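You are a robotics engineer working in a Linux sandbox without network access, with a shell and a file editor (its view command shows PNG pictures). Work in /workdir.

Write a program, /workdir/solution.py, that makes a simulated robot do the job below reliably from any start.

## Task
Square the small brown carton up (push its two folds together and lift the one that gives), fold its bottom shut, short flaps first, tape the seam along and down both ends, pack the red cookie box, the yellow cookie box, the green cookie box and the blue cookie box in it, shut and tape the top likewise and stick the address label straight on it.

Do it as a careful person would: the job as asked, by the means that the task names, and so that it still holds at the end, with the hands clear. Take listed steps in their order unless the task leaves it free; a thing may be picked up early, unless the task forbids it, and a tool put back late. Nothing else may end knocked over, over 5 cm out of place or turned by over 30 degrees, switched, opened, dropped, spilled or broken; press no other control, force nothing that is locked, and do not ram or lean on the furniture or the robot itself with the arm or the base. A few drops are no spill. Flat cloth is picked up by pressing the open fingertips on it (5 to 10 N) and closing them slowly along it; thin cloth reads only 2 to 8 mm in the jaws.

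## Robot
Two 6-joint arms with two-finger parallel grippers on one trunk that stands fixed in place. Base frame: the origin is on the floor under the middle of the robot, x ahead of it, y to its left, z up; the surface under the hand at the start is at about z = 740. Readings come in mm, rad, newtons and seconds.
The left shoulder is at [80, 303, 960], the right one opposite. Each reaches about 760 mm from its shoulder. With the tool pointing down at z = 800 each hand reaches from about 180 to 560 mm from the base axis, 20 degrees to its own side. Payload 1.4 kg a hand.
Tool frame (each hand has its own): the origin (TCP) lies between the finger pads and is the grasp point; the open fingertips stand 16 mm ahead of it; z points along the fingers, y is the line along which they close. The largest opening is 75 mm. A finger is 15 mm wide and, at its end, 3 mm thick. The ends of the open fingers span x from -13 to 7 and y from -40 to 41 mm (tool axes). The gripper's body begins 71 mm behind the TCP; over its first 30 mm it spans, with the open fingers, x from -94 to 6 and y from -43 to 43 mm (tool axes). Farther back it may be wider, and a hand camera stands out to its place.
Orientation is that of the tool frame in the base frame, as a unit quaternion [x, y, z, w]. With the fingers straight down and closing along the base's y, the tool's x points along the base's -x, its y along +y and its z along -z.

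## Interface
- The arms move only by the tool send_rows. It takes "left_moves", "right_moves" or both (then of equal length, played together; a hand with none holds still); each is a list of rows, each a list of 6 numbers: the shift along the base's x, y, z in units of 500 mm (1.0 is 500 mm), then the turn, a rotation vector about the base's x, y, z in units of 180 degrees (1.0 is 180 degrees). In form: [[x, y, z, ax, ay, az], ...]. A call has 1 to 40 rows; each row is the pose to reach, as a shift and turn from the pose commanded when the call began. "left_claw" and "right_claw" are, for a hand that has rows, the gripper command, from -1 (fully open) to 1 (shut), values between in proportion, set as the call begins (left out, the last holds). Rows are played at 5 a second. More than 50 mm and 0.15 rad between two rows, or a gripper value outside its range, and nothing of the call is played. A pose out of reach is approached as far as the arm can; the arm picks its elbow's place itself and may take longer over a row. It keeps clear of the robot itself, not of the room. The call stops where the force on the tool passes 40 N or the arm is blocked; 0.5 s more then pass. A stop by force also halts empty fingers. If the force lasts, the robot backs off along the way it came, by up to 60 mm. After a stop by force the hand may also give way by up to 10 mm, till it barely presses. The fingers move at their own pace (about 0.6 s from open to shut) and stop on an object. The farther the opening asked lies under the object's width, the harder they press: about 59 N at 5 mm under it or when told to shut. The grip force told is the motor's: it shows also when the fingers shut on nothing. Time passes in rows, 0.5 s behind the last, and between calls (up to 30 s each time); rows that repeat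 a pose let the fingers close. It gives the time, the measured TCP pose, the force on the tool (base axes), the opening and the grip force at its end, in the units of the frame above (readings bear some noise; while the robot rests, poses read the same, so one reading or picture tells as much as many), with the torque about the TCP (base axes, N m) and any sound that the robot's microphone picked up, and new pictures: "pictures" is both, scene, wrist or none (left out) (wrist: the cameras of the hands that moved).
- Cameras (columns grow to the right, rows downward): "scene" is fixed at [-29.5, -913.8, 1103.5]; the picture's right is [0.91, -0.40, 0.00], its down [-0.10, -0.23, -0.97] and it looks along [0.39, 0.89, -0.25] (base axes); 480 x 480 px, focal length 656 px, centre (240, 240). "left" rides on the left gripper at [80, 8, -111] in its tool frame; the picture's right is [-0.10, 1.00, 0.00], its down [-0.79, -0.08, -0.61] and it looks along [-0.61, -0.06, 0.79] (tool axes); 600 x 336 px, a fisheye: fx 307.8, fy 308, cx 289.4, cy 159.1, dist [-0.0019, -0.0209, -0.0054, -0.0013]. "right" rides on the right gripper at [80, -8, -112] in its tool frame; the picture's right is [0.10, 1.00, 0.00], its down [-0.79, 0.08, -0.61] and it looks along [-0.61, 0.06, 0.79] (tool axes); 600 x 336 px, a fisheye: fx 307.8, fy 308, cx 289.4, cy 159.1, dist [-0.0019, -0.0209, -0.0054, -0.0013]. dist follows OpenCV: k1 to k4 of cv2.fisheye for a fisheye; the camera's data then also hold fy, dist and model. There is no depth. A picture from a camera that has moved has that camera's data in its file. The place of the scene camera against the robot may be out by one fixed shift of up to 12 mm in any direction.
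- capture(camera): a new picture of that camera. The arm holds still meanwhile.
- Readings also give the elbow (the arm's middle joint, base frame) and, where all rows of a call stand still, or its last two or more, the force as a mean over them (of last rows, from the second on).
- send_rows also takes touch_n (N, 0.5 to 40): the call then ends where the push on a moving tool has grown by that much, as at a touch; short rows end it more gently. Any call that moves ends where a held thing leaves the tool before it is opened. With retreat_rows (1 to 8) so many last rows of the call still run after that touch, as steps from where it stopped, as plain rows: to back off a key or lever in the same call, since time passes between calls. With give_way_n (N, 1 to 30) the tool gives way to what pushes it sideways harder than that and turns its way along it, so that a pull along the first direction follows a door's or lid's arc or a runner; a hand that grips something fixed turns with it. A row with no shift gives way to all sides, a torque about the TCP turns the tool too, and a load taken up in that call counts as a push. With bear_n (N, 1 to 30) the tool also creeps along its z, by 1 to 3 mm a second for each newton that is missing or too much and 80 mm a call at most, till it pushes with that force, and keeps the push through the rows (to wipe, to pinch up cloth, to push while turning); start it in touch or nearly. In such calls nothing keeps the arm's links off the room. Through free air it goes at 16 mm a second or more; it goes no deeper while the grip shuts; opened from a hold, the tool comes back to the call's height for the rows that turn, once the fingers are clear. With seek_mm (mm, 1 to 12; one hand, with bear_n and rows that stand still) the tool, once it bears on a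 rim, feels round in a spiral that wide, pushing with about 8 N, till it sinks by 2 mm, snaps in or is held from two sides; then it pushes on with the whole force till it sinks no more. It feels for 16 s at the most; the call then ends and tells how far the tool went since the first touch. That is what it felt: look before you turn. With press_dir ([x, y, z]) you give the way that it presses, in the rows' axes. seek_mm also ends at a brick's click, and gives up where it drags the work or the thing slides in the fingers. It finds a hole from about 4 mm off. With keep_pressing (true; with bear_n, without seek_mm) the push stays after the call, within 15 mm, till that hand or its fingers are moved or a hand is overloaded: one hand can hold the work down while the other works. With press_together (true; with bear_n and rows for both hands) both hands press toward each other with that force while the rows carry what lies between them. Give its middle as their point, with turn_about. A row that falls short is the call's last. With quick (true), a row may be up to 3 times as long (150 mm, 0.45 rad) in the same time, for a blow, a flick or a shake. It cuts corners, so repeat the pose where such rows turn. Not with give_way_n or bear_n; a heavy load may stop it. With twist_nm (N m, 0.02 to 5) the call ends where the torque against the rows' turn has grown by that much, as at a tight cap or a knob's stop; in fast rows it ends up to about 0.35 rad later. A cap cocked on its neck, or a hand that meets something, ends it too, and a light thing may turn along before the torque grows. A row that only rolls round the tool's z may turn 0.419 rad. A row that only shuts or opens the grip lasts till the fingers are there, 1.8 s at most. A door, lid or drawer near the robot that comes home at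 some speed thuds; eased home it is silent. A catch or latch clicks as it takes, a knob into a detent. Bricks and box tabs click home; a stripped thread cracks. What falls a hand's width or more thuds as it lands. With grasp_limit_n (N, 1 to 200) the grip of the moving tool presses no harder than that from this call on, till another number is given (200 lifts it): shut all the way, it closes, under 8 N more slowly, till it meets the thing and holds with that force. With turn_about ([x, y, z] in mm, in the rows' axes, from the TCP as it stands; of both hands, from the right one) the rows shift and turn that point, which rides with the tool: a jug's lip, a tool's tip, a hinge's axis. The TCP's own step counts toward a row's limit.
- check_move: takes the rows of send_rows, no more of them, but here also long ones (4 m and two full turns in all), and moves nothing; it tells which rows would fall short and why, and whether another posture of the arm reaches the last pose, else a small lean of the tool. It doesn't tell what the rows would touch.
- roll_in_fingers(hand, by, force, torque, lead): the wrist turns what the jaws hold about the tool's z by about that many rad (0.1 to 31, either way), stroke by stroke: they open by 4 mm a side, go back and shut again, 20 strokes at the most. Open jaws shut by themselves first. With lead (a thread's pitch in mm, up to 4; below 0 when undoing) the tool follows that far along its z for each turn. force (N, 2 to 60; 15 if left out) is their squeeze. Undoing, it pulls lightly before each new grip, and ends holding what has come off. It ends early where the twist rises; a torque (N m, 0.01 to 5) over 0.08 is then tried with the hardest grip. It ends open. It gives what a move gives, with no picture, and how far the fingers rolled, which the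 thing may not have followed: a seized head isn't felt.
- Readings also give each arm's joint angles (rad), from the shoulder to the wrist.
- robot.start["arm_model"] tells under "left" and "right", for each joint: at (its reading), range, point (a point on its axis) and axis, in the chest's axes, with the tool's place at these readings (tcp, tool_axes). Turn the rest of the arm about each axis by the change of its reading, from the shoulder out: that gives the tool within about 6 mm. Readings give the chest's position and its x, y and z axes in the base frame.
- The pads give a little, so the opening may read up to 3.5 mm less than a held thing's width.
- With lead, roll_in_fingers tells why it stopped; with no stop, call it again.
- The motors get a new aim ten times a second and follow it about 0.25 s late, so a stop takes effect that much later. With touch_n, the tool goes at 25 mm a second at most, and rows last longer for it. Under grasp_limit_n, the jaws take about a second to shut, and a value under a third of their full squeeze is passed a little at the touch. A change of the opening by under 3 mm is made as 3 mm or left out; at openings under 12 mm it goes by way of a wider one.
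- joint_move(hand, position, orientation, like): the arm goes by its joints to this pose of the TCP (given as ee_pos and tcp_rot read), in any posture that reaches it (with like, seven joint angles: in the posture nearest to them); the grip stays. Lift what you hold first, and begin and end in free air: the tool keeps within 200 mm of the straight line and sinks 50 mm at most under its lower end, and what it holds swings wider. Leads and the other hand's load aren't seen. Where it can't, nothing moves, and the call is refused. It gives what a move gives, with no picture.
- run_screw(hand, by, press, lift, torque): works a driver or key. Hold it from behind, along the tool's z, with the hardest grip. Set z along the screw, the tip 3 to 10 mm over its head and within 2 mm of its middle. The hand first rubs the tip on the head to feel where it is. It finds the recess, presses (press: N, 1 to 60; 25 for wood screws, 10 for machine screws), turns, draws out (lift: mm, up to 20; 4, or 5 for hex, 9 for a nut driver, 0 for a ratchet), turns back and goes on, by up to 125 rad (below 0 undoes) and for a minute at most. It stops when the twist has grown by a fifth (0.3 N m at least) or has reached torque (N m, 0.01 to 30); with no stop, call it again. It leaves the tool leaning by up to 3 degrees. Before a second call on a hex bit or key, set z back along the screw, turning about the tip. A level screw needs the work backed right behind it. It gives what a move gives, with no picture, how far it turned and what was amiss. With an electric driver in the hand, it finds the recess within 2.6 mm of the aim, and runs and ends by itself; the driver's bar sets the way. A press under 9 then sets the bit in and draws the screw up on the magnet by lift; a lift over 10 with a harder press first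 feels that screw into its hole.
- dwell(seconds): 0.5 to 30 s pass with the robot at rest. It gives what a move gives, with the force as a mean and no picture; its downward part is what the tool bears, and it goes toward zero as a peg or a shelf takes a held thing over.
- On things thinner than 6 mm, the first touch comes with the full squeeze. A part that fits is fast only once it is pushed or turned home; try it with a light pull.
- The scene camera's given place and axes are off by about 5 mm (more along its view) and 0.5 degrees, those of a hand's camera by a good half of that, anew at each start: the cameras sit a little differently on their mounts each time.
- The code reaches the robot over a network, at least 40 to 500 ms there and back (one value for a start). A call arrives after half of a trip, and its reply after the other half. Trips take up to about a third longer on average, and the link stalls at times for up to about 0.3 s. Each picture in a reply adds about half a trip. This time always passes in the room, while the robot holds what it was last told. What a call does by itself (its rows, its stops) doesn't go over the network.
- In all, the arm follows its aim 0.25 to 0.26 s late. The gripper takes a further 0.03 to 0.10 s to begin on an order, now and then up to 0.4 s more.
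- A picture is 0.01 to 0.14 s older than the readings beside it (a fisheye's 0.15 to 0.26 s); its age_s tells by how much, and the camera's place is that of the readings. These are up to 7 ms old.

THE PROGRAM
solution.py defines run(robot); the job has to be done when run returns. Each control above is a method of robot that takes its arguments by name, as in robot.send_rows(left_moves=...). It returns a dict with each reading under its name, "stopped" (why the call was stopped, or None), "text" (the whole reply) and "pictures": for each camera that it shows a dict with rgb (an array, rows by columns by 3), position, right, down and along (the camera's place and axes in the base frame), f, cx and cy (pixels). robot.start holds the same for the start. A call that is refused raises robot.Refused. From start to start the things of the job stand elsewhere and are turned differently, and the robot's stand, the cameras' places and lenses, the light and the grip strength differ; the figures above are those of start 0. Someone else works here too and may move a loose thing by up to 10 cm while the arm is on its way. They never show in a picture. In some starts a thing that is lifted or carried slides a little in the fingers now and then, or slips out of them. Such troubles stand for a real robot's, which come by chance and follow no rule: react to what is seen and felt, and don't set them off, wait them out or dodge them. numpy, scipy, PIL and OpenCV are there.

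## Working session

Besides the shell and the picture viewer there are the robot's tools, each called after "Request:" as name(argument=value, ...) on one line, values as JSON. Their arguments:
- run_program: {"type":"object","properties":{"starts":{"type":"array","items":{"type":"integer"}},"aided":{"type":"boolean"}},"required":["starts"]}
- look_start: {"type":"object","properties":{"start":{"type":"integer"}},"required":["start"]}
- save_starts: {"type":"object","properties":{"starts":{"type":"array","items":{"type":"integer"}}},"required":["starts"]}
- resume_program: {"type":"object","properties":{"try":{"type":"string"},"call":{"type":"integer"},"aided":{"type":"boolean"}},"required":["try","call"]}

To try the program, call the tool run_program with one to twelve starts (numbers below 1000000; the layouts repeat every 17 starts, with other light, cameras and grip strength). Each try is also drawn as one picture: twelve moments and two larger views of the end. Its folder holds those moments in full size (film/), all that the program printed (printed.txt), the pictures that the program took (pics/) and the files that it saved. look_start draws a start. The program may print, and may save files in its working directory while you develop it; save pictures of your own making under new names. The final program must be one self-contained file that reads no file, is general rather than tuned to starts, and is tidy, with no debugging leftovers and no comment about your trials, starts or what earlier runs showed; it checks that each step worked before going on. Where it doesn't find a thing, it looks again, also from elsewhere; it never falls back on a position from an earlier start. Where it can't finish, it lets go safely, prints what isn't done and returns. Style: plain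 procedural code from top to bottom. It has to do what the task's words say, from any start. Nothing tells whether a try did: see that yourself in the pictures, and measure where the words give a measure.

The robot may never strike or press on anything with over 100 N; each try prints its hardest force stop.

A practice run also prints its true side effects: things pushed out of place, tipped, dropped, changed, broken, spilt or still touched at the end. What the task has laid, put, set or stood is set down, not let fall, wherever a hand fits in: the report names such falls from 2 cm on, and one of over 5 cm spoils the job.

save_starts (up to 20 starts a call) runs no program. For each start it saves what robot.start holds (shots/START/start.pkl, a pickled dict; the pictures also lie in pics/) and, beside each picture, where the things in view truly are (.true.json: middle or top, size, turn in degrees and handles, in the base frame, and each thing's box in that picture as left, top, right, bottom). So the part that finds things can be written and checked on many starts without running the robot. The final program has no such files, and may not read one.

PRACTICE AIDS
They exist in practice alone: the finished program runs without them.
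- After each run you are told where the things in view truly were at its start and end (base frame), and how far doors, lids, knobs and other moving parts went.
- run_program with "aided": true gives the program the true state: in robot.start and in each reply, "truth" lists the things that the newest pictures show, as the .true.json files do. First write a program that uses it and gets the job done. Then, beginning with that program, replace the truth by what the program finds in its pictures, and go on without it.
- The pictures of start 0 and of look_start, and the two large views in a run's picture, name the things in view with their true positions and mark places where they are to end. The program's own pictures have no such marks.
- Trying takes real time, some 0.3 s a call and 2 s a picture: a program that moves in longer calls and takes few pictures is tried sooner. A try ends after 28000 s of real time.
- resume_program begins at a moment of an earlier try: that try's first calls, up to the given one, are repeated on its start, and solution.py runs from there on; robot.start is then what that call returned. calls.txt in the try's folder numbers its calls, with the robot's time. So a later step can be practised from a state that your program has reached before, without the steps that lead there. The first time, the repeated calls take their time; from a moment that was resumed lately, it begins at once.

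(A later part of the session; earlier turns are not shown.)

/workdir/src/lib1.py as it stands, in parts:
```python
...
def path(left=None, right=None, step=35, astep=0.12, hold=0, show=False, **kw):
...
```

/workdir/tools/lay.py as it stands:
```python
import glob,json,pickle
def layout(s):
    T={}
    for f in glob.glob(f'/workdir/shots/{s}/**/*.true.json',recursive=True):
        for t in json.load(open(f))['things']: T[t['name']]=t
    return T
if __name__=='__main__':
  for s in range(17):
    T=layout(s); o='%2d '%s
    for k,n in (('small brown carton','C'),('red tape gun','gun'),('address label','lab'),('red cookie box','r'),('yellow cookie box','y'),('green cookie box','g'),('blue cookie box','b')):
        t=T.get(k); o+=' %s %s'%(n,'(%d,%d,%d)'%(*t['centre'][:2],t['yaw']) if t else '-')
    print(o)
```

```bash
cd /workdir && tools/l 148_start123 530 541 | cut -c1-200; tools/l 148_start128 547 560 | cut -c1-200; for t in runs/147_* runs/148_*; do echo $t $(grep -E "^#[0-9]+ (left|right) \[" $t/log.txt | cut -d']' -f1 | cut -d' ' -f2-) $(grep plans $t/log.txt | cut -d' ' -f3-4) snaps $(grep -c snap $t/log.txt); done
```

```text
#530 label  [446.7 -473.9 -1.8] 0.98 miss [-0.3 -1.9 -0.8]
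#533 label  [447.8 -474.5 -1.4] 0.99 miss [0.8 -2.5 -0.4]
#536 ! stopped in row 2 (right hand): the force on the tool passed its limit at 40 N (the readings are from after the stop); the commanded pose is now the measured one
#538 peeled [434. -470. 909.] y-91.0 t47
#547 == 15 putting the tape gun back t 1347 cpu 65
#550 gun  [358.2 -276.1 301.4] 0.78 miss [-2.8 -1.1 0.4]
#552 gun  [357.9 -272.2 -58.6] 0.95 miss [-3.1 2.8 0.4]
#553 ! stopped in row 6 (right hand): the force on the tool passed its limit at 40 N (the readings are from after the stop); the commanded pose is now the measured one
#558 dragged gun [419.9 -244.6 9.2] [419. -243. 769.] y10.0 t0
runs/147_start101 left [0.7 0.3 1. 0.3 3.2 1.3 right [0.1 0.3 0.4 -1. -0.4 2.1 snaps 0
runs/147_start102 left [0.1 0.3 -0.1 -2.1 -0.4 1.9 right [0.1 -0. -0.1 -4.9 0.7 -0.1 [(15, 2), [(15, 2), snaps 3
runs/147_start105 left [-0.2 0.8 -0.1 -3. -0.8 0.3 right [0.5 0.7 0.4 0.8 2. 2.8 [(15, 0), snaps 1
runs/147_start106 left [0. 0.5 0.5 1.6 -1. 1.6 right [0.4 0.6 -0.1 0.4 1.9 2.5 snaps 0
runs/147_start110 left [0.2 0.4 -0.2 -2.4 -0.2 -2. right [0.4 0.9 1. 1.2 -0.2 2.4 [(12, 0), [(7, 0), snaps 4
runs/147_start111 left [0.3 -0. 0. 0.8 1.4 1.8 right [0.2 0.8 0. -3.4 0.7 4.4 [(18, 0), [(16, 0), snaps 3
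runs/147_start112 left [0.6 -0.3 0.2 2.7 0.2 -3.7 right [-0.1 0.2 -0.1 -0.2 -1.6 -1.4 [(19, 0), [(10, 0), snaps 3
runs/147_start113 left [0.5 0.4 1. 2. 1.1 0.3 right [-0. 0. 0.5 2.7 -0. 1.4 [(14, 0), [(11, 0), snaps 4
runs/147_start114 left [0.2 0.2 -0.1 -3.7 -0.2 1.2 right [-0.3 0.6 0.4 -0.9 -1.4 -0.9 [(16, 0), [(14, 0), snaps 3
runs/147_start115 left [-0. 0.8 0.2 1.6 -0.8 -3.1 right [0.2 0.4 -0.4 -2.6 0. -4.2 [(20, 0), [(18, 0), snaps 3
runs/147_start116 left [0.2 0.7 0.8 2.3 1.4 4.7 right [-0.4 0.5 -0.1 -1.2 -3.3 -0.1 [(16, 0), [(11, 0), snaps 3
runs/147_start117 left [-0.2 -0. 0.8 0.7 -0.7 0.3 right [-0.2 0.3 0.8 2.8 -0. -1.4 [(14, 0), [(12, 0), snaps 4
runs/148_start118 left [0.7 0.1 1.3 -0. 3.2 1.3 right [-0.2 0.4 0.2 -0.9 -0.5 1.6 [(13, 0), [(10, 0), snaps 4
runs/148_start119 left [-0.1 0.4 -0.2 -2.1 -0.3 1.5 right [0. -0.2 0. -4.9 0.6 -0.3 [(11, 2), [(11, 2), snaps 3
runs/148_start120 left [-0.1 0.2 0.1 1.3 -1.2 0.6 right [0.2 0.4 0.7 -1.8 0.4 -1.4 [(13, 2), [(10, 2), snaps 5
runs/148_start122 left [-0.3 0.6 0.2 -3.1 -0.8 -0.1 right [0.4 0.6 0.4 1. 1.9 3.1 [(10, 0), [(9, 0), snaps 3
runs/148_start123 left [-0. 0.8 0.3 1.8 -0.9 1.5 right [0.6 0.3 0.1 0.4 2. 2.3 [(17, 0), [(13, 0), snaps 4
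runs/148_start124 left [0.1 0.4 0.6 3.1 -0.4 1.7 right [-0.4 0.4 0.7 0.9 -2. -2.7 [(10, 0), [(6, 0), snaps 3
runs/148_start125 left [-0.2 0.3 0.5 -2.4 -0.2 -1.5 right [0.1 0.6 0.7 1. 0.4 -0.2 [(11, 0), [(6, 0), snaps 4
runs/148_start126 left [0.1 0.1 -0. 2.2 0.3 1.4 right [-0.1 0.4 -0.1 0. 0.5 1.2 [(13, 0), [(12, 0), snaps 3
runs/148_start127 left [0.2 0.4 0.3 -3. -0.1 -2.1 right [0.3 0.5 1.1 1.3 -0.3 2.2 [(9, 0), [(3, 0), snaps 3
runs/148_start128 left [0.3 0.1 0.1 0.6 1.3 1.8 right [0.1 1. -0.3 -3.1 0.7 3.9 [(12, 2), [(11, 0), snaps 3
runs/148_start129 left [0.5 -0.2 -0.2 2.8 0.3 -3.5 right [-0.2 0.6 0. -0.6 -1.7 -1.6 [(14, 0), [(7, 0), snaps 3
runs/148_start135 left [0.7 -0. 1.3 -0.1 3.2 1.4 right [-0. -0. 0.2 -0.5 -0.4 1.8 [(10, 0), [(8, 2), snaps 3
```

```bash
cd /workdir
ls runs | grep -E "start(2|104|19|36|53|70)$"; python3 - <<'EOF'
import sys; sys.path.insert(0,'/workdir/tools')
from lay import layout
for k,v in layout(2).items():
    if 'flap' not in k and 'wall' not in k: print(k,v['centre'],v['yaw'])
EOF
```

```text
020_start2
091_start2
146_start104
red cookie box [-13.0, 564.0, 759.0] 147.0Traceback (most recent call last):
  File "<stdin>", line 4, in <module>
KeyError: 'centre'
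```

```bash
cd /workdir && ls runs/146_start104 runs/146_start104/film; cat m/h_flaps.py
```

```text
runs/146_start104:
calls.txt
film
film.png
pics
printed.txt
solution.py

runs/146_start104/film:
00_0s.png
01_12s.png
02_22s.png
03_31s.png
04_44s.png
05_60s.png
06_70s.png
07_88s.png
08_102s.png
09_108s.png
10_121s.png
11_147s.png
# ---------------------------------------------------------------- folding the flaps

# Where along its hinge a flap is pinched, at what slant and at what radius.
PINCHES = {LEFT: (20, 35, 54), FAR: (-95, 72, 57)}


def set_carton(place=None, **folds):
    """Note where the carton stands now and how far the named flaps are folded."""
    for k, name in enumerate(('right', 'far', 'left', 'near')):
        CARTON['folds'][k] = folds.get(name, CARTON['folds'][k])

    def shape(place):
        return standing_carton(place, CARTON['folds'], *place[3:])

    top = CARTON['rim'] + 75 * (min(CARTON['folds']) < 45)
    pattern = [('brown', z, weight, *patch) for s in (1, -1)
               for z, weight, out, width in ((8, 1, 0, 6), (top / 2, 1, 0, 6), (top - 8, 1, 0, 6), (0, -1, 18, 20), (top, -1, 18, 20))
               for patch in (((100 + out) * s, 0, width, 140), (0, (75 + out) * s, 190, width))]
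    KINDS['carton'] = dict(pattern=pattern, top=top, colour='brown', shape=shape, rest=blocks(), bulk=shape,
                           spread=(10, 10, 6, 3), searches=(32, 18, 10, 7), least=.12, views=2)
    put('carton', PLACE['carton'] if place is None else place)


def sight_carton(hand):
    return sight('carton', PLACE['carton'][2] + np.arange(-48, 49, 4), [hand])


def felt_place(hand):
    """Where the carton stands, by how far the hand that holds it has given way."""
    (p, R), (aimed_p, aimed_R) = where(hand), aim(hand)
    turn = np.degrees(rotvec(R @ aimed_R.T)[2])
    return vec(*(p + rz(turn) @ (spot(PLACE['carton']) - aimed_p))[:2], PLACE['carton'][2] + turn)


def holding(hand, side, place, fold=0):
    along, slant, radius = PINCHES[side]
    return pinch(hand, hinge_of(place, side, along), place[2] + side, fold, slant, radius)


def hold_flap(hand, side, width):
    """Pinch an upright flap."""
    pose = holding(hand, side, PLACE['carton'])
    travel(hand, above(behind(pose, 25), 35), jaw=width)
    go(hand, pose, step=15, hold=1)
    if not .4 < grip(hand, 0) < 10:
        raise RuntimeError('the fingers missed a flap')
    state('holds')  #D


def drag_carton(hand, goal):
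    """Slide the carton to a place by the flap that this hand holds, leading the hand by what it lags."""
    place, (p, R) = PLACE['carton'], where(hand)
    seat = (p - spot(place)) @ rz(place[2])
    upright = rz(-felt_place(hand)[2]) @ aim(hand)[1]

    def pose(at):
        return spot(at, *seat), rz(at[2]) @ upright

    lead = np.zeros(3)
    for _ in range(4):
        go(hand, above(pose(goal + lead), 4), step=15, turn=4, hold=2)
        set_carton(goal + lead)
        lag = goal - felt_place(hand)
        state(lag)  #D
        if length(lag * (1, 1, 3)) < 5:
            break
        lead = np.clip(lead + lag, (-25, -25, -8), (25, 25, 8))
    set_carton(goal - lag)
    go(hand, pose(goal - lag), hold=1)


def leave_flap(hand):
    grip(hand, 14)
    go(hand, above(behind(aim(hand), 55), 5), step=20)


def fold_flap(hand, side, along, yaw, pitch, roll, torque, beyond=()):
    """Push a flap flat with the pad of the outer finger while the other hand holds the carton.

    With angles beyond, the flap is bent on into the carton and let go, so that it stays down.
    """
    holder = OTHER[hand]

    def poses(fold, radius, push=0, off=0, width=75):
        place = felt_place(holder)
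        point = flap_point(hinge_of(place, side, along), place[2] + side, fold, radius, 3 + off)
        steep = np.interp(fold, (90, 150), (1, .55))
        R = ori(place[2] + yaw, pitch * steep, roll * steep)
        force = rz(place[2] + side) @ ry(8 - fold) @ X * -push / radius
        # The far flap leans out of the left one's way, and swings back while the near one passes the fingers on it.
        far = -7 if side == LEFT else np.interp(fold, (28, 46, 66, 84), (58, 49, 49, 57))
        hold = aim(holder) if side == RIGHT else holding(holder, FAR, PLACE['carton'], far)
        return {hand: pushing(hand, tip(point + np.sign(roll) * width / 2 * R[:, 1], R), (point, force)),
                holder: pushing(holder, hold, (point, force * (-1, -1, 0)), (hold[0], -2.5 * Z))}

    def felt_finger():
        place, (p, R) = felt_place(holder), where(hand)
        out, _, up = (p + R @ vec(0, -37.5 * np.sign(roll), 16) - hinge_of(place, side)) @ rz(place[2] + side)
        log('   r', np.hypot(out, up), place)  #D
        return yaw_of((up - 2.5, -out - 3)), np.hypot(out, up)

    travel(hand, above(poses(0, 48, off=22)[hand], 50), jaw=75)
    move(poses(0, 48, off=12), step=20, hold=1)
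    fold, least, flat = 10, torque, 85
    for tries in range(22):
        aimed = np.interp(fold, (10, 50, 90), (50, 55, 48))
        move(poses(fold, aimed, torque), step=6, hold=1)
        felt, radius = felt_finger()
        state((fold, round(felt), round(torque)))  #D
        torque = np.clip(torque + 4 * (fold - felt), least, 500)
        if radius < (aimed - 11.5 if side == NEAR and tries < 12 else 27):
            move(poses(fold / 2, radius), poses(0, radius, off=15), poses(0, 52, off=12), step=12, hold=1)
            fold, least = 10, min(torque, 1.25 * least)
        elif fold == 90 and felt > flat:
            break
        else:
            flat, fold = flat - 2 * (fold == 90), round(np.clip(min(felt, fold + 4) + 19, 20, 90))
    else:
        raise RuntimeError('a flap did not fold')
    if beyond:
        for width in (45, 15):
            move(poses(92, 48, 190, width=width), jaws={hand: width}, step=8, hold=1)
        move(*[poses(fold, 46, 210, width=15) for fold in beyond], step=8, hold=12)
        state('over')  #D
        move(*[poses(fold, 48, width=15) for fold in (125, 105, 85)], step=15)
        go(hand, above(aim(hand), 90))
        state('left it')  #D


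def lid_pose(place, along, press, roll, width, pitch):
    """The left fingers on the two long flaps; with a roll, the one on the far flap is higher."""
    R = ori(place[2], pitch, roll)
    point = spot(place, along, -28, CARTON['rim'] + 4) + R[:, 1] * width / 2
    return leaning('left', tip(point, R), press)


def fold_shut():
    """Fold the short flaps and then the long ones, which the left hand keeps down."""
    sight_carton('left')
    hold_flap('left', LEFT, 60)
    leave_flap('right')
    goal, beyond = ((412, -23, -90), (110, 130, 150)) if CARTON['rim'] > 150 else ((413, -21, -86), (110, 133))
    for _ in range(2):
        make_way('right')
        drag_carton('left', vec(*goal))
        if length((sight_carton('right') - goal) * (1, .5, 4)) < 12:
            break
    state('dragged')  #D
    fold_flap('right', RIGHT, -22, 90, 15, 25, 190, beyond)
    set_carton(right=75)
    hold_flap('right', FAR, 40)
    leave_flap('left')
    fold_flap('left', LEFT, 22, 90, 15, -25, 190, beyond)
    set_carton(left=75)
    place = felt_place('right')
    press, away = (tip(spot(place, 0, -19, CARTON['rim'] + up), ori(place[2] + 90, pitch)) for up, pitch in ((-2, 24), (83, 33)))
    travel('left', above(press, 60), jaw=75)
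    go('left', leaning('left', press, 2), step=8, hold=1)
    state('pressed')  #D
    for fold in (25, 58):
        pose = holding('right', FAR, PLACE['carton'], fold)
        go('right', pushing('right', pose, (pose[0], -2 * Z)), step=10, hold=1)
        state(fold)  #D
    set_carton(right=88, left=88, far=58)
    go('left', away)
    fold_flap('left', NEAR, -45, 0, 24, 35, 290)
    place = felt_place('right')
    leave_flap('right')
    state('right off')  #D
    for along, press, roll, width, pitch in ((-50, 10, 12, 70, 26), (-58, 13, 5, 62, 32), (-66, 14, 0, 56, 39)):
        go('left', lid_pose(place, along, press, roll, width, pitch), jaw=width, step=6, turn=4, hold=1)
        state(roll)  #D
    set_carton(place, right=90, far=90, left=90, near=90)
    views = look_from('right', spot(place, 30, 0, CARTON['rim']), vec(-50, -170, 190))
    if length(where('left')[0] - aim('left')[0]) > 22 or not views or not confirm('carton', views, place, .6):
        raise RuntimeError('the flaps do not lie flat')
```

View /workdir/runs/146_start104/film.png

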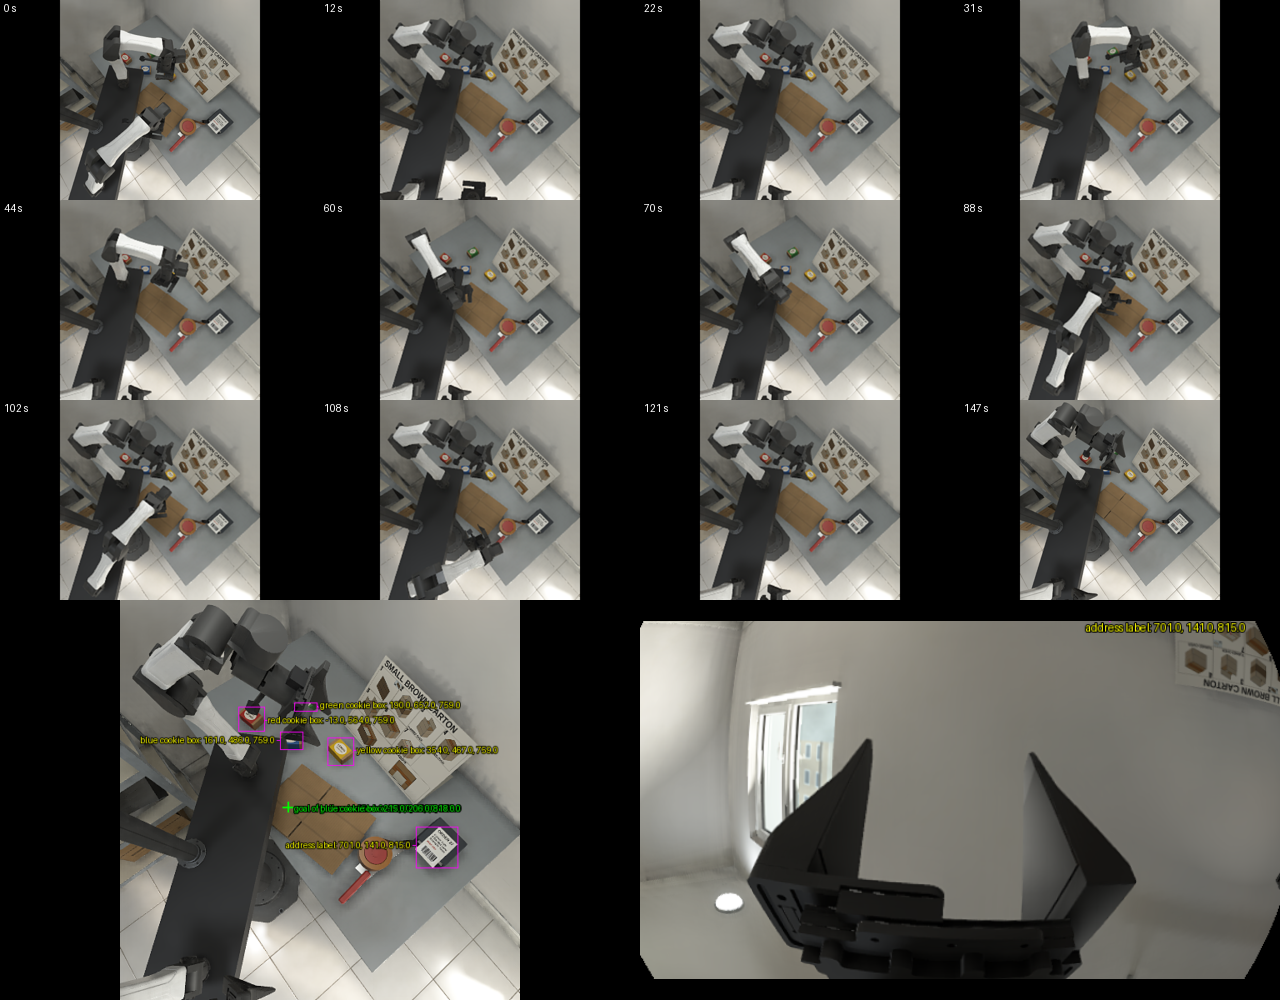

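```bash
cd /workdir && python3 - <<'EOF'
import sys; sys.path.insert(0,'/workdir/tools')
from lay import layout
for k,v in layout(2).items():
    if 'flap' not in k and 'wall' not in k: print(k,v.get('centre'),v.get('yaw'))
EOF
cat runs/146_start104/printed.txt; sed -n 1,203p m/a_geo.py
```

```text
red cookie box [-13.0, 564.0, 759.0] 147.0
small brown carton inside None -31.0
yellow cookie box [354.0, 467.0, 759.0] -42.0
green cookie box [190.0, 652.0, 759.0] 44.0
blue cookie box [161.0, 486.0, 759.0] 8.0
address label [701.0, 141.0, 815.0] -42.0
red tape gun [501.0, 62.0, 769.0] 53.0
carton leaflet [567.0, 513.0, 873.0] -45.0
Stopped because the table does not stand in front of both arms. Not done: laying the carton straight, squaring the carton up, standing it bottom up, folding its bottom shut, taking the tape gun, taping the bottom, laying the tape gun aside, turning the carton over, packing the cookie boxes, folding the top shut, taking the tape gun again, taping the top, laying the tape gun down, sticking the label on, putting the tape gun back.
"""Erects, tapes, fills, shuts and labels a small carton with two arms.

Lengths are in mm, forces in N, joint angles in rad and all other angles in degrees.
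A pose is (position, axes), a place is (x, y, yaw) and a box is (centre, axes, half size).
"""
import re
from contextlib import contextmanager, suppress

import cv2
import numpy as np
from scipy.ndimage import map_coordinates
from scipy.optimize import least_squares
from scipy.spatial.transform import Rotation

HANDS = ('left', 'right')
OTHER = {'left': 'right', 'right': 'left'}
SIDE = {'left': 1, 'right': -1}
TABLE = 740.
X, Y, Z = np.eye(3)
DOWN = np.diag([-1., 1, -1])


# ---------------------------------------------------------------- geometry

def vec(*values):
    return np.array(values, float)


def length(v):
    return np.linalg.norm(v, axis=-1)


def unit(v):
    return v / length(v)[..., None]


def wrap(angle, period=360):
    return (angle + period / 2) % period - period / 2


def spin(axis, radians):
    """Rotation matrices about one coordinate axis."""
    i, j = (axis + 1) % 3, (axis + 2) % 3
    R = np.zeros(np.shape(radians) + (3, 3))
    R[..., axis, axis] = 1
    R[..., i, i] = R[..., j, j] = np.cos(radians)
    R[..., j, i] = np.sin(radians)
    R[..., i, j] = -R[..., j, i]
    return R


def rx(angle):
    return spin(0, np.radians(angle))


def ry(angle):
    return spin(1, np.radians(angle))


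def rz(angle):
    return spin(2, np.radians(angle))


def heading(yaw):
    return rz(yaw)[..., 0]


def yaw_of(v):
    return np.degrees(np.arctan2(v[1], v[0]))


def rotvec(R):
    return Rotation.from_matrix(R).as_rotvec()


def rotation(v):
    return Rotation.from_rotvec(v).as_matrix()


def ori(yaw=0, pitch=0, roll=0):
    """Tool axes: fingers down, then tipped to the left by roll, ahead by pitch and turned by yaw."""
    return rz(yaw) @ ry(-pitch) @ rx(roll) @ DOWN


def axes(z, x):
    z = unit(z)
    x = unit(x - z * (x @ z))
    return np.c_[x, np.cross(z, x), z]


def tip(point, R):
    """The pose that has the fingertips at this point."""
    return point - 16 * R[:, 2], R


def above(pose, height):
    return pose[0] + Z * height, pose[1]


def behind(pose, distance):
    return pose[0] - pose[1][:, 2] * distance, pose[1]


def spot(place, along=0, across=0, up=0):
    """A point given in the axes of a place on the table."""
    return vec(place[0], place[1], TABLE) + rz(place[2]) @ vec(along, across, up)


def block(place, centre, size):
    return spot(place, *centre), rz(place[2]), vec(*size) / 2


def box_distance(points, box):
    d = np.abs((points - box[0]) @ box[1]) - box[2]
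    return length(np.maximum(d, 0)) + np.minimum(d.max(-1), 0)


def between(a, b, s):
    """The pose, with its joint preload, at the fraction s of the way from a to b."""
    return a[0] + (b[0] - a[0]) * s, rotation(rotvec(b[1] @ a[1].T) * s) @ a[1], a[2] + (b[2] - a[2]) * s


# ---------------------------------------------------------------- arm model

LOW = np.radians([-148, -42, 28, -88, 2, -118])
HIGH = np.radians([173, 118, 175, 88, 178, 118])
PARKED = np.radians([10, -25, 90, 55, 90, 0])
JOINT_AXES = (2, 1, 1, 1, 2, 0)
JOINT_ZERO = np.radians([0, 0, 90, 0, 90, 0])
LINKS = np.array([(20, 0, 0), (0, 0, 264), (245, 0, 60), (74, 0, 0), (35.3, 0, 0), (131, 0, -44)])
STIFFNESS = vec(80, 80, 80, 10, 10, 10) * 1000
FRICTION = np.radians([.25, .6, .55, .4, .45, .35])
FINGER = np.array([(16, 2.5, -7), (4, 3.5, -15), (-8, 5, -25), (-18, 9, -35), (-36, 17, -55), (-52, 25, -97),
                   (-65, 25, -97)])


def shoulder(hand):
    return vec(60, 300 * SIDE[hand], 960)


def senses(hand):
    return vec(-SIDE[hand], 1, 1, 1, SIDE[hand], -SIDE[hand])


def frames(hand, q):
    """Poses of the six links and, last, of the tool; q may hold many sets of joint angles."""
    angles = (q - JOINT_ZERO) * senses(hand)
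    p, R, out = shoulder(hand), np.eye(3), []
    for k in range(6):
        R = R @ spin(JOINT_AXES[k], angles[..., k])
        out.append((p, R))
        p = p + R @ LINKS[k]
    return out + [(p, R @ ry(90))]


def solve(hand, p, R):
    """Joint angles for a tool pose; beyond its reach the arm comes out stretched, outside its limits."""
    w = p - 166.3 * R[:, 2] - 44 * R[:, 0] - shoulder(hand)
    swing = np.arctan2(w[1], w[0])
    R = spin(2, -swing) @ R
    yaw, pitch = np.arcsin(np.clip(R[1, 2], -1, 1)), np.arctan2(-R[2, 2], R[0, 2])
    r, z = np.hypot(w[0], w[1]) - 20 - 74 * np.cos(pitch), w[2] + 74 * np.sin(pitch)
    upper, fore = length(LINKS[1:3])
    elbow = np.arccos(np.clip((r * r + z * z - upper ** 2 - fore ** 2) / (2 * upper * fore), -1, 1))
    q2 = np.arctan2(r, z) - np.arctan2(fore * np.sin(elbow), upper + fore * np.cos(elbow))
    q3 = elbow + np.arctan2(60, 245) - np.pi / 2
    rest = (spin(1, pitch) @ spin(2, yaw)).T @ R
    angles = vec(swing, q2, q3, wrap(pitch - q2 - q3, 2 * np.pi), yaw, np.arctan2(rest[2, 1], rest[1, 1]))
    return angles * senses(hand) + JOINT_ZERO


def finger_points(opening, side):
    return np.array([(x, side * (opening / 2 + y), z) for z, thick, back in FINGER for x in (back, 7) for y in (0, thick)])


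def hand_balls(opening):
    """Balls (x, y, z, radius) that fill the gripper and its camera, in the tool's axes."""
    balls = [(x, side * (opening + thick) / 2, z, thick / 2) for z, thick, back in FINGER[:-1] for side in (1, -1)
             for x in np.linspace(back + thick / 2, 7 - thick / 2, 2 + int(-back / 40))]
    balls += [(x, y, -77, 13) for x in (-85, -58, -32, -5) for y in (-31, 0, 31)]
    balls += [(-44, 0, z, 31) for z in (-110, -135, -160, -185)]
    return np.array(balls + [(-84, 0, -105, 14), (15, 0, -125, 8), (50, 0, -125, 8), (90, 0, -124, 23)])


def carried(pose, balls):
    """Balls given in a pose's axes, in the base frame."""
    centres = pose[0][..., None, :] + balls[:, :3] @ np.swapaxes(pose[1], -1, -2)
    return np.concatenate([centres, np.broadcast_to(balls[:, 3:], centres.shape[:-1] + (1,))], -1)


def arm_balls(links):
    """Balls that fill the upper arm, and those that fill the forearm and wrist."""
    upper = carried(links[1], np.array([(0, 0, z, 45) for z in (0, 55, 110, 165, 215, 264)]))
    fore = carried(links[2], np.array([(x, 0, 60, 40) for x in (50, 100, 150, 200, 245)]))
    wrist = carried(links[3], np.array([(40, 0, 40, 36), (74, 0, 60, 38)]))
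    return upper, np.concatenate([fore, wrist], -2)


def ball_gap(a, b):
    gaps = length(a[..., :, None, :3] - b[..., None, :, :3]) - a[..., :, None, 3] - b[..., None, :, 3]
    return gaps.min((-1, -2))
```

```bash
cd /workdir && ls runs | grep 145; cat tools/fin; cat dev/p.py; cat m/f_cookie.py | sed -n 60,180p; for t in runs/145_*; do grep -E "lost|drop|gun " $t/log.txt | tail -3 | cut -c1-150; done
```

```text
145_start0
145_start1
145_start10
145_start13
145_start3
145_start6
145_start7
145_start9
#!/usr/bin/env python3
# fin TRY...: the large end view of the scene from film.png
import sys,cv2,numpy as np
ims=[cv2.imread(f'/workdir/runs/{t}/film.png')[650:1000,140:520] for t in sys.argv[1:]]
c=min(len(ims),3); ims+=[ims[0]*0]*(-len(ims)%c)
im=np.vstack([np.hstack(ims[i:i+c]) for i in range(0,len(ims),c)])
cv2.imwrite('/workdir/view/a.png',cv2.resize((255*(im/255.)**.8).astype(np.uint8),None,fx=1.25,fy=1.25,interpolation=cv2.INTER_CUBIC))
def probe():
    rng = np.random.default_rng(int(PLACE['flat'][0] * 100))
    for name in COOKIES:
        try:
            style = next(cookie_grips('left', name, PLACE[name]), None)
            if style is None: continue
            make_way('right')
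            pose = cookie_pose(PLACE[name], *style)
            goals = [(pose[0] + vec(0, 0, 80) + rng.normal(0, 15, 3), rotation(rng.normal(0, .5, 3)) @ pose[1]) for _ in range(60)]
            goal = next(g for g in goals if fits('left', [g], 75, (name, 'arm'), 45, 8) and abs(g[1][2, 1]) > .55)
            if not take_cookie('left', name, style, goal): continue
            grip('left', 75); drop_load('left'); PLACE[name] = vec(*aim('left')[0][:2], 0)
            sight(name); log('DROPPED', name, KINDS[name]['top'], truth(name))
            rearrange(name, lambda place, margin: packable(name, place, 4 + margin / 4))
            log('RECOVERED', name, KINDS[name]['top'], truth(name))
        except (RuntimeError, StopIteration) as e: log('LOST', name, e, truth(name))
    make_way('left')
    CARTON.update(rim=101, folds=[90] * 4); set_carton(vec(410, -20, -87)); SOLID.pop('flat')
    for k in range(3):
        take_gun()
        roll((-130 - rng.uniform(10, 60), rng.uniform(-40, 50), rng.uniform(50, 78), 0, 0), step=25)
        p, R = aim('right'); go('right', (p + 15 * Z, ry(rng.uniform(0, 25)) @ R))
        with gun_may_slip():
            grip('right', 60); raise Slipped()
        log('GUN DROPPED', PLACE['gun'], truth('gun'))
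    """Ways to carry a cookie box, as (hand, grip, new place, pose there), for each (hand, test of a place) in turn."""
    for hand, wanted in wishes:
        styles = list(cookie_grips(hand, name, PLACE[name]))
        for place in filter(wanted, free_places(name) if styles else []):
            for style in styles[:4]:
                for end in cookie_grips(hand, name, place, style[1:2], (0,), 7):
                    yield hand, style, place, cookie_pose(place, *end)


def draw_plans(name, top, hands, room, merit):
    """Ways to draw a thing over the table with shut fingers on the point top, as (hand, first pose, step).

    room and merit judge a place; the best places come first.
    """
    place = PLACE[name]
    steps = [step for far in (35, 55, 80, 110) for step in heading(np.arange(0, 360, 20)) * far if on_table(place + step) > 0
             and min(room(place + step * s) for s in (.25, .5, .75, 1)) > min(8, room(place) - 1)]
    starts = [(hand, tip(top + heading(out) * off, rz(out) @ ry(-slant) @ ori(turn * side))) for turn in (90, 50, 130, 15, 165)
              for slant, off in ((0, 0), (20, 0), (32, 0), (-15, 0), (39, 0), (39, -15), (-15, 15), (-30, 15))
              for hand in hands for out in [yaw_of(top - shoulder(hand))] for side in (1, -1)]
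    starts = [(hand, pose) for hand, pose in starts if fits(hand, (pose, above(pose, 30)), 0, (name, 'arm'), 3, 3)]
    for step in sorted(steps, key=lambda step: merit(place + step) + 2 * min(room(place + step), 30), reverse=True):
        for hand, pose in starts:
            if fits(hand, [(pose[0] + step + Z * up, pose[1]) for up in (0, 45)], 0, (name, 'arm')):
                yield hand, pose, step


def draw(name, plans, press, pull):
    """Draw a thing that no hand can grasp to a better place."""
    plan = next(plans, None)
    if plan is None:
        raise RuntimeError(f'the {name} is out of reach')
    hand, pose, step = plan
    log('draw', name, PLACE[name], hand, step, np.degrees(joints(hand, pose)))  #D
    if name in COOKIES:
        free_hand(hand)
    travel(hand, above(pose, 30), jaw=0, hold=1)
    way = [leaning(hand, (pose[0] + step * s - 2 * Z, pose[1]), press, unit(step) * pull * (s > 0)) for s in np.linspace(0, 1, 5)]
    go(hand, way[0], pace=8, hold=1)
    go(hand, *way, step=8, hold=2)
    go(hand, (pose[0] + step + 45 * Z, pose[1]))
    put(name, PLACE[name] + step)
    log('drawn', truth(name))  #D


def cookie_draws(name):
    """Ways to draw a cookie box to where it can be grasped or, if it stands on edge, sideways so that it falls flat."""
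    def room(place):
        rim = np.array([spot(place, u, n, 8) for u in (-42, -14, 14, 42) for n in (-27, 0, 27)])
        return min(box_distance(rim, box).min() for box in around(name))

    def merit(place):
        return 200 * any(any(cookie_grips(hand, name, place, spare=8)) for hand in HANDS) - length(place[:2] - (410, 300))

    top = spot(PLACE[name], up=KINDS[name]['top'])
    if not lies_flat(name):
        for side in sorted(heading(PLACE[name][2] + vec(90, -90)), key=lambda side: -room(PLACE[name] + 60 * side)):
            yield from (plan for plan in draw_plans(name, top + 8 * side, HANDS, room, merit) if length(plan[2] - 65 * side) < 28)
    yield from draw_plans(name, top, HANDS, room, merit)


def draw_cookie(name):
    before = PLACE[name]
    sight(name)
    for press in (4, 9):
        if length((PLACE[name] - before)[:2]) < 10:
            draw(name, cookie_draws(name), press, 1)
            sight(name)


def free_hand(hand):
    if ARM[hand]['holds']:
        leave_flap(hand)
    make_way(OTHER[hand])


def packing_grips(name, place, spare):
    return cookie_grips('left', name, place, (PACK_PITCH,), spare=spare)


def packable(name, place, spare):
    return any(packing_grips(name, place, spare))


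def rearrange(name, good):
    """Carry a cookie box, if need be from one hand to the other, until good(place, margin) holds."""
    def handy(place):
        return any(cookie_grips('left', name, place, rolls=(0,), spare=8))

    for _ in range(9):
        if good(PLACE[name], 0):
            return
        wishes = [('left', lambda place: good(place, 12) and packable(name, place, 7)), ('left', lambda place: good(place, 12))]
        plan = next(carry_plans(name, wishes + [(hand, handy) for hand in HANDS if not handy(PLACE[name])]), None)
        if plan is None:
            draw_cookie(name)
            continue
        hand, style, place, pose = plan
        log('carry', name, PLACE[name], hand, style, place)  #D
        free_hand(hand)
        if take_cookie(hand, name, style, above(pose, 45)):
            with suppress(Slipped):
                go(hand, above(pose, 1), step=12, hold=1)
            grip(hand, 75)
            drop_load(hand)
            put(name, place)
            go(hand, above(pose, 45), hold=1)
            if not confirm(name, [look(hand)], place):
                sight(name)
    raise RuntimeError(f'the {name} cookie box could not be moved to a good place')


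def make_room(zone):
    """Move the cookie boxes out of these boxes, to the left hand's side."""
    def good(place, margin):
        return min(box_distance(spot(place, u), box) for box in zone for u in (-18, 18)) > 27 + margin and place[1] > 180 + 8 * margin

    for name in sorted(COOKIES, key=lambda name: -PLACE[name][1]):
        rearrange(name, good)


#170 score gun [440. -130. 65.] 0.11
#172 score gun [496. -22. 145.] -0.07
#172 FAIL the gun was not found ['probe', '__exit__', 'gun_may_slip', 'sight']
#158 score gun [808. -502. 350.] 0.05
#161 score gun [592. -234. 110.] -0.19
#161 FAIL the gun was not found ['probe', '__exit__', 'gun_may_slip', 'sight']
#135 score gun [416. -38. 205.] 0.10
#137 score gun [148. 194. 280.] 0.02
#137 FAIL the gun was not found ['probe', '__exit__', 'gun_may_slip', 'sight']
#147 score gun [316. -126. 180.] 0.13
#149 score gun [364. -122. 120.] 0.14
#149 FAIL the gun was not found ['probe', '__exit__', 'gun_may_slip', 'sight']
#164 score gun [436. 10. 240.] 0.10
#166 score gun [484. 78. 150.] 0.04
#166 FAIL the gun was not found ['probe', 'take_gun', 'sight']
#153 score gun [488. 18. 95.] 0.11
#155 score gun [492. 22. 95.] 0.11
#155 FAIL the gun was not found ['probe', '__exit__', 'gun_may_slip', 'sight']
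#149 score gun [328. -94. 115.] 0.26
#149 gun  [335.3 -89.4 108.2] 0.22 miss [-71.7 160.6 -173.8]
#149 FAIL the gun was not found ['probe', '__exit__', 'gun_may_slip', 'sight']
#174 score gun [320. 138. 245.] 0.15
#176 score gun [352. 78. 220.] -0.18
#176 FAIL the gun was not found ['probe', '__exit__', 'gun_may_slip', 'sight']
```

```bash
cd /workdir && sed -n 1,77p m/c_eye.py; sed -n 110,223p m/c_eye.py; cat dev/off.py | cut -c1-220
```

```text
# ---------------------------------------------------------------- seeing

# Hue, half its range and least saturation, in the plane of log(red / green) and log(green / blue).
TINTS = {'brown': (62, 35, .2), 'red': (0, 32, .33), 'yellow': (85, 16, .48), 'green': (135, 37, .24),
         'blue': (225, 40, .22)}


def ramp(x):
    return np.clip(.5 + x, 0, 1).astype(np.float32)


def project(view, points):
    """Pixels of points given in the camera's axes; far outside the picture for those it cannot see."""
    r = np.hypot(points[..., 0], points[..., 1]) + 1e-9
    angle = np.arctan2(r, points[..., 2])
    bent = np.where(angle < 1.3, angle * np.polyval(np.r_[view['dist'][::-1], 1], angle ** 2), 9) / r
    return points[..., :2] * bent[..., None] * (view['f'], view['fy']) + (view['cx'] - .5, view['cy'] - .5)


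def eye(view):
    """True pose of the camera that took a view."""
    p, R = pose_at(view['hand'], view['q'])
    mount = ARM[view['hand']]['mount']
    return p + R @ (view['seat'][0] + mount[:3]), R @ rotation(mount[3:]) @ view['seat'][1]


def pixels(view, points):
    p, R = eye(view)
    return project(view, (points - p) @ R)


def rays(view, at):
    """Directions in which these pixels look."""
    flat = (at + .5 - (view['cx'], view['cy'])) / (view['f'], view['fy'])
    flat = cv2.fisheye.undistortPoints(flat[None], np.eye(3), vec(*view['dist']))[0]
    return np.c_[flat, np.ones(len(flat))] @ eye(view)[1].T


def sample(plane, at):
    return map_coordinates(plane, [at[..., 1], at[..., 0]], order=1)


def develop(hand, picture):
    """A view: the picture as hue, saturation and light, with a mask of where the robot does not hide the scene."""
    q = read_joints(hand)
    p, R = frames(hand, q)[-1]
    seat = (picture['position'] - p) @ R, R.T @ axes(vec(*picture['along']), vec(*picture['right']))
    view = dict(picture, hand=hand, q=q, seat=seat)
    rgb = cv2.GaussianBlur(picture['rgb'].astype(np.float32), (0, 0), .7)
    hidden = (cv2.blur(rgb.max(2), (5, 5)) < 14).astype(np.uint8)
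    plate = np.array([(x, y, z) for x in (-75, 7) for y in (-43, 43) for z in (-70, -88)])
    for corners in (finger_points(opening(hand), 1), finger_points(opening(hand), -1), plate):
        lines = np.linspace(corners[:, None], corners[None], 5).reshape(-1, 3)
        at = project(view, (lines - seat[0]) @ seat[1])
        cv2.fillConvexPoly(hidden, cv2.convexHull(at.astype(np.int32)), 1)
    p, R = eye(view)
    for ball in np.concatenate(body(OTHER[hand], read_joints(OTHER[hand])) + (carried(where(hand), ARM[hand]['load']),)):
        centre = (ball[:3] - p) @ R
        cv2.circle(hidden, project(view, centre).astype(int).tolist(), int(view['f'] * (ball[3] + 6) / length(centre)), 1, -1)
    view['open'] = 1 - cv2.dilate(hidden, np.ones((15, 15), np.uint8)).astype(np.float32)
    tint = -np.diff(np.log(rgb + 4), axis=2)
    dull = (length(tint) < .35) & (view['open'] > 0)
    light = np.log(rgb.mean(2) + 4)
    cast, level = (.7 * np.median(tint[dull], 0), np.percentile(light[dull], 60)) if dull.sum() > 3000 else (0, 4.8)
    return dict(view, hue=yaw_of((tint - cast).T).T, saturation=length(tint - cast), light=light - level)


def colour_share(view, colour):
    """How much each pixel has this colour, from 0 to 1."""
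    if colour == 'grey':
        return ramp((.22 - view['saturation']) / .2)
    if colour == 'pale':
        return ramp((view['light'] + .2) / .5)
    middle, width, least = TINTS[colour]
    return ramp((width - np.abs(wrap(view['hue'] - middle))) / 6) * ramp((view['saturation'] - least) / .2)


def first_hit(origin, points, boxes):
    """For the rays from origin through the points: the first box met (-1 for none), and how far along (1 = the point)."""
    reach = np.full((len(boxes) + 1, len(points)), 1e9)
    for k, (centre, R, half) in enumerate(boxes):
        start, step = (origin - centre) @ R, (points - origin) @ R + 1e-9
        a, b = (-half - start) / step, (half - start) / step
        near, far = np.minimum(a, b).max(1), np.maximum(a, b).min(1)
        reach[k + 1] = np.where((near < far) & (near > 0), near, np.inf)
    return reach.argmin(0) - 1, reach.min(0)


def edge_marks(boxes):
    """Points every 7 mm along the edges of boxes: box number, place in the box and the edge's axis."""
    marks = []
    for k, (_, _, half) in enumerate(boxes):
        for axis in np.flatnonzero(half > 8):
            for s in np.linspace(-1, 1, int(half[axis] / 3.5) + 2)[1:-1]:
                marks += [(k, *np.roll((s, a, b), axis), axis) for a in (-1, 1) for b in (-1, 1)]
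    return np.array(marks)


def mark_points(boxes, marks):
    centre, R, half = (np.array(part)[marks[:, 0].astype(int)] for part in zip(*boxes))
    along = R[np.arange(len(R)), :, marks[:, 4].astype(int)]
    return centre + np.einsum('nij,nj->ni', R, marks[:, 1:4] * half), along


def find_outline(view, colour, boxes, others, marks, search):
    """Pair the marks on the boxes' outline with the nearby edge of that colour in the view.

    Gives the marks that found an edge, its pixels, its normals, and how many marks were in sight.
    """
    p, _ = eye(view)
    points, along = mark_points(boxes, marks)
    aside = unit(np.cross(along, points - p)) * .4
    hits = [first_hit(p, points + s * aside, boxes + others)[0] for s in (1, -1)]
    plus, minus = [(hit >= 0) & (hit < len(boxes)) for hit in hits]
    at = pixels(view, points)
    keep = (plus != minus) & (sample(view['open'], at) > .99)
    marks, points, along, aside, at = (v[keep] for v in (marks, points, along, aside * np.where(plus, -1, 1)[:, None], at))
    normal = unit(pixels(view, points + along) - at) @ [[0, 1], [-1, 0]]
    normal *= np.sign(((pixels(view, points + aside) - at) * normal).sum(1))[:, None]
    steps = np.arange(-search - 3, search + 3.1, .5)
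    line = at[:, None] + normal[:, None] * steps[:, None]
    share, seen = sample(colour_share(view, colour), line), sample(view['open'], line) > .99
    drop = (share[:, :-12] + share[:, 3:-9] - share[:, 9:-3] - share[:, 12:]) / 2 * seen[:, :-12] * seen[:, 12:]
    steps = steps[6:-6]
    best = (drop * (1 - .3 * np.abs(steps) / search)).argmax(1)
    peak = drop[np.arange(len(drop)), best]
    weight = np.maximum(drop - .6 * peak[:, None], 0) * (np.abs(steps - steps[best, None]) < 3) + 1e-9
    edge = at + normal * (weight @ steps / weight.sum(1))[:, None]
    good = peak > .5
    return marks[good], edge[good], normal[good], len(good)


def fit(views, colour, shape, start, spread, cover, searches=(22, 12, 6, 4)):
    """Fit the numbers x of shape(x), a list of boxes, to the outline of a colour in the views.

    cover(x) lists the boxes that may hide them. Gives x and the share of the outline in sight
    that was found where it should be.
    """
    x = start = vec(*start)
    marks = edge_marks(shape(x))
    for search in searches:
        boxes = shape(x)
        found = [find_outline(view, colour, boxes, cover(x), marks, search) for view in views]

        def misses(x):
            boxes = shape(x)
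            return np.concatenate([((pixels(view, mark_points(boxes, m)[0]) - edge) * normal).sum(1)
                                   for view, (m, edge, normal, _) in zip(views, found)])

        def cost(x):
            miss = misses(x)
            return np.r_[miss / (1 + (6 * miss / search) ** 2) ** .35, 4 * (x - start) / spread]

        x = least_squares(cost, x, x_scale=spread, max_nfev=6).x
    show_fit(views, shape(x), found)  #D
    return x, (np.abs(misses(x)) < search / 2).sum() / max(sum(f[3] for f in found), 20)


def locate(views, pattern, centre, radius, yaws):
    """Best place for a pattern, and its score from -1 to 1.

    Each part of the pattern is (colour, height, weight, along, across, length, width): a patch that has
    the colour or, with a negative weight, lacks it.
    """
    cell = 4
    half = int(max(np.hypot(abs(u) + a / 2, abs(n) + b / 2) for *_, u, n, a, b in pattern) / cell) + 2
    steps = np.arange(-radius // cell - half, radius // cell + half + 1) * cell
    grid = np.stack(np.meshgrid(centre[0] + steps, centre[1] + steps, [TABLE], indexing='ij'), -1)[:, :, 0]
    sums = {part[:2]: 0 for part in pattern}
    for view in views:
        ray = eye(view)[0] - grid
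        nearness = (300 ** 2 * ray[..., 2] / length(ray) ** 3).astype(np.float32) ** 2
        at = {height: pixels(view, grid + Z * height).astype(np.float32) for height in {part[1] for part in pattern}}
        for colour, height in sums:
            share, seen = (cv2.remap(plane, at[height], None, cv2.INTER_LINEAR) for plane in (colour_share(view, colour), view['open']))
            sums[colour, height] += np.array([(2 * share - 1) * seen, seen]) * nearness
    votes = {key: total / (weight + .003) for key, (total, weight) in sums.items()}
    best = (None, -2)
    for yaw in yaws:
        kernels = {key: np.zeros((2 * half + 1,) * 2, np.float32) for key in votes}
        for colour, height, weight, u, n, a, b in pattern:
            patch = np.stack(np.mgrid[u - a / 2 + 1:u + a / 2:2, n - b / 2 + 1:n + b / 2:2], -1).reshape(-1, 2)
            index = np.round(patch @ rz(yaw)[:2, :2].T / cell).astype(int) + half
            np.add.at(kernels[colour, height], tuple(index.T), weight / len(patch))
        score = sum(cv2.matchTemplate(votes[key], kernels[key], cv2.TM_CCORR) for key in votes)
        i, j = np.unravel_index(score.argmax(), score.shape)
        if score[i, j] > best[1]:
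            best = vec(*grid[i + half, j + half, :2], yaw), score[i, j]
    return best[0], best[1] / sum(abs(part[2]) for part in pattern)


# offline use: exec(open('/workdir/dev/off.py').read())
import glob,pickle,time,sys,os
for _f in sorted(glob.glob('/workdir/m/*.py')): exec(compile(open(_f).read(),_f,'exec'))
np.set_printoptions(precision=1, suppress=True, linewidth=190)
exec(compile(open('/workdir/dev/dev.py').read().replace('RESUME_DATA','None').replace('OPTIONS','{}'),'dev.py','exec'))
DEV['off']=True
class _R: pass
def setup(s=0):
    r=_R(); r.start=pickle.load(open(f'/workdir/shots/{s}/start.pkl','rb')); begin(r)
setup()
def mont(ims,c=2,s=1,out='/workdir/view/a.png'):
    ims=[cv2.resize(np.ascontiguousarray(i if i.ndim==3 else np.dstack([np.clip(i*255,0,255)]*3)).astype(np.uint8),None,fx=s,fy=s,interpolation=cv2.INTER_AREA) for i in ims]
    ims+=[ims[0]*0]*(-len(ims)%c)
    cv2.imwrite(out,np.vstack([np.hstack(ims[i:i+c]) for i in range(0,len(ims),c)])[...,::-1])
def dq(h,pose): return np.degrees(joints(h,pose)).round()
def load(t,lo=0,hi=1e9,step=None,call=None):
    saved,raw,st=pickle.load(open(glob.glob(f'/workdir/runs/{t}/state.pkl')[-1],'rb'))
    if step is not None: st=pickle.loads(saved[step])
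    if call is not None: st=pickle.loads(zlib.decompress(saved[-1-call]))
    DEV['T']=st.get('T',{})
    for k,v in STORES().items(): v.clear(); v.update(st.get(k,{}))
    if 'carton' in PLACE: set_carton()
    out=[]
    for n,h,p,now,T in raw:
        if lo<=n<=hi:
            NOW.update(now); v=develop(h,dict(p,rgb=cv2.imdecode(p['rgb'],1))); v.update(n=n,T=T); out.append(v); DEV['T']=T
    return out
class Dry:
    "a robot that does exactly what it is told"
    def send_rows(self,**a):
        r={k:v for k,v in NOW.items() if k.startswith(('left_','right_','t'))}; r.update(stopped=None,text='')
        for h in HANDS:
            if h+'_moves' in a:
                p,R,_=ARM[h]['sent']; row=np.array(a[h+'_moves'][-1]); p=p+row[:3]*500; R=rotation(row[3:]*np.pi)@R
                r[h+'_ee_pos']=p; r[h+'_tcp_rot']=Rotation.from_matrix(R).as_quat()
                if h in DEV['lastpose']: r[h+'_joint angles']=np.insert(joints(h,DEV['lastpose'][h]),2,0)
            if h+'_claw' in a: r[h+'_opening']=max((1-a[h+'_claw'])*37.5,DEV.get('held',2))
        o=[]
        for h,L in DEV['track'].items():
            q=np.array([joints(h,p) for p in L]); w=r[h+'_opening']; names=list(SOLID)+['arm']
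            g={k:round(float(clearance(h,q,w,[x for x in names if x!=k]).min())) for k in names}
            if len(DEV['track'])==2: g['arm']=round(min(float(ball_gap(*[np.concatenate(body(k,joints(k,DEV['track'][k][i]),r[k+'_opening'])) for k in HANDS]))-25 for i in range(len(L))))
            m=np.degrees(np.minimum(q-LOW,HIGH-q).min(0)); g={k:v for k,v in g.items() if v<DEV.get('thr',15) and k not in DEV.get('mute',())}
            if m.min()<DEV.get('sthr',12) or g: o.append('%s J%d:%.0f %s'%(h[0],m.argmin()+1,m.min(),' '.join('%s=%d'%x for x in g.items())))
        DEV['track']={}
        if o:
            f=[f for f in traceback.extract_stack() if '/m/' in f.filename and 'b_arm' not in f.filename]
            print('  ',f and '%s:%d'%(f[-1].name,f[-1].lineno),' | '.join(o))
        return r
def dry(**k):
    global watch
    ROBOT['link']=Dry(); DEV.update(dry=True,track={},lastpose={},**k)
    def watch(h,pose): DEV['track'].setdefault(h,[]).append(pose); DEV['lastpose'][h]=pose
    for h in HANDS: NOW[h+'_joint angles']=np.insert(joints(h,aim(h)),2,0)
def scene(s,leaf=(680,50,0)):
    sys.path.insert(0,'/workdir/tools'); from lay import layout
    setup(); T=layout(s)
    for c in COOKIES: t=T[c+' cookie box']; put(c,(*t['centre'][:2],t['yaw']))
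    t=T.get('red tape gun',dict(centre=(400,-270),yaw=8)); put('gun',(*t['centre'][:2],t['yaw'])); GUN['home']=PLACE['gun']
    t=T['address label']; put('label',(*t['centre'][:2],t['yaw']+90)); put('leaflet',leaf)
    t=T.get('small brown carton',dict(centre=(430,80),yaw=-90)); put('flat',(*spot((*t['centre'][:2],t['yaw']),75)[:2],t['yaw']))
    mark_table()
    for h in HANDS: ARM[h].update(aim=home(h)+(0,),sent=home(h)+(0,))
def home(h): return pose_at(h,PARKED)
```

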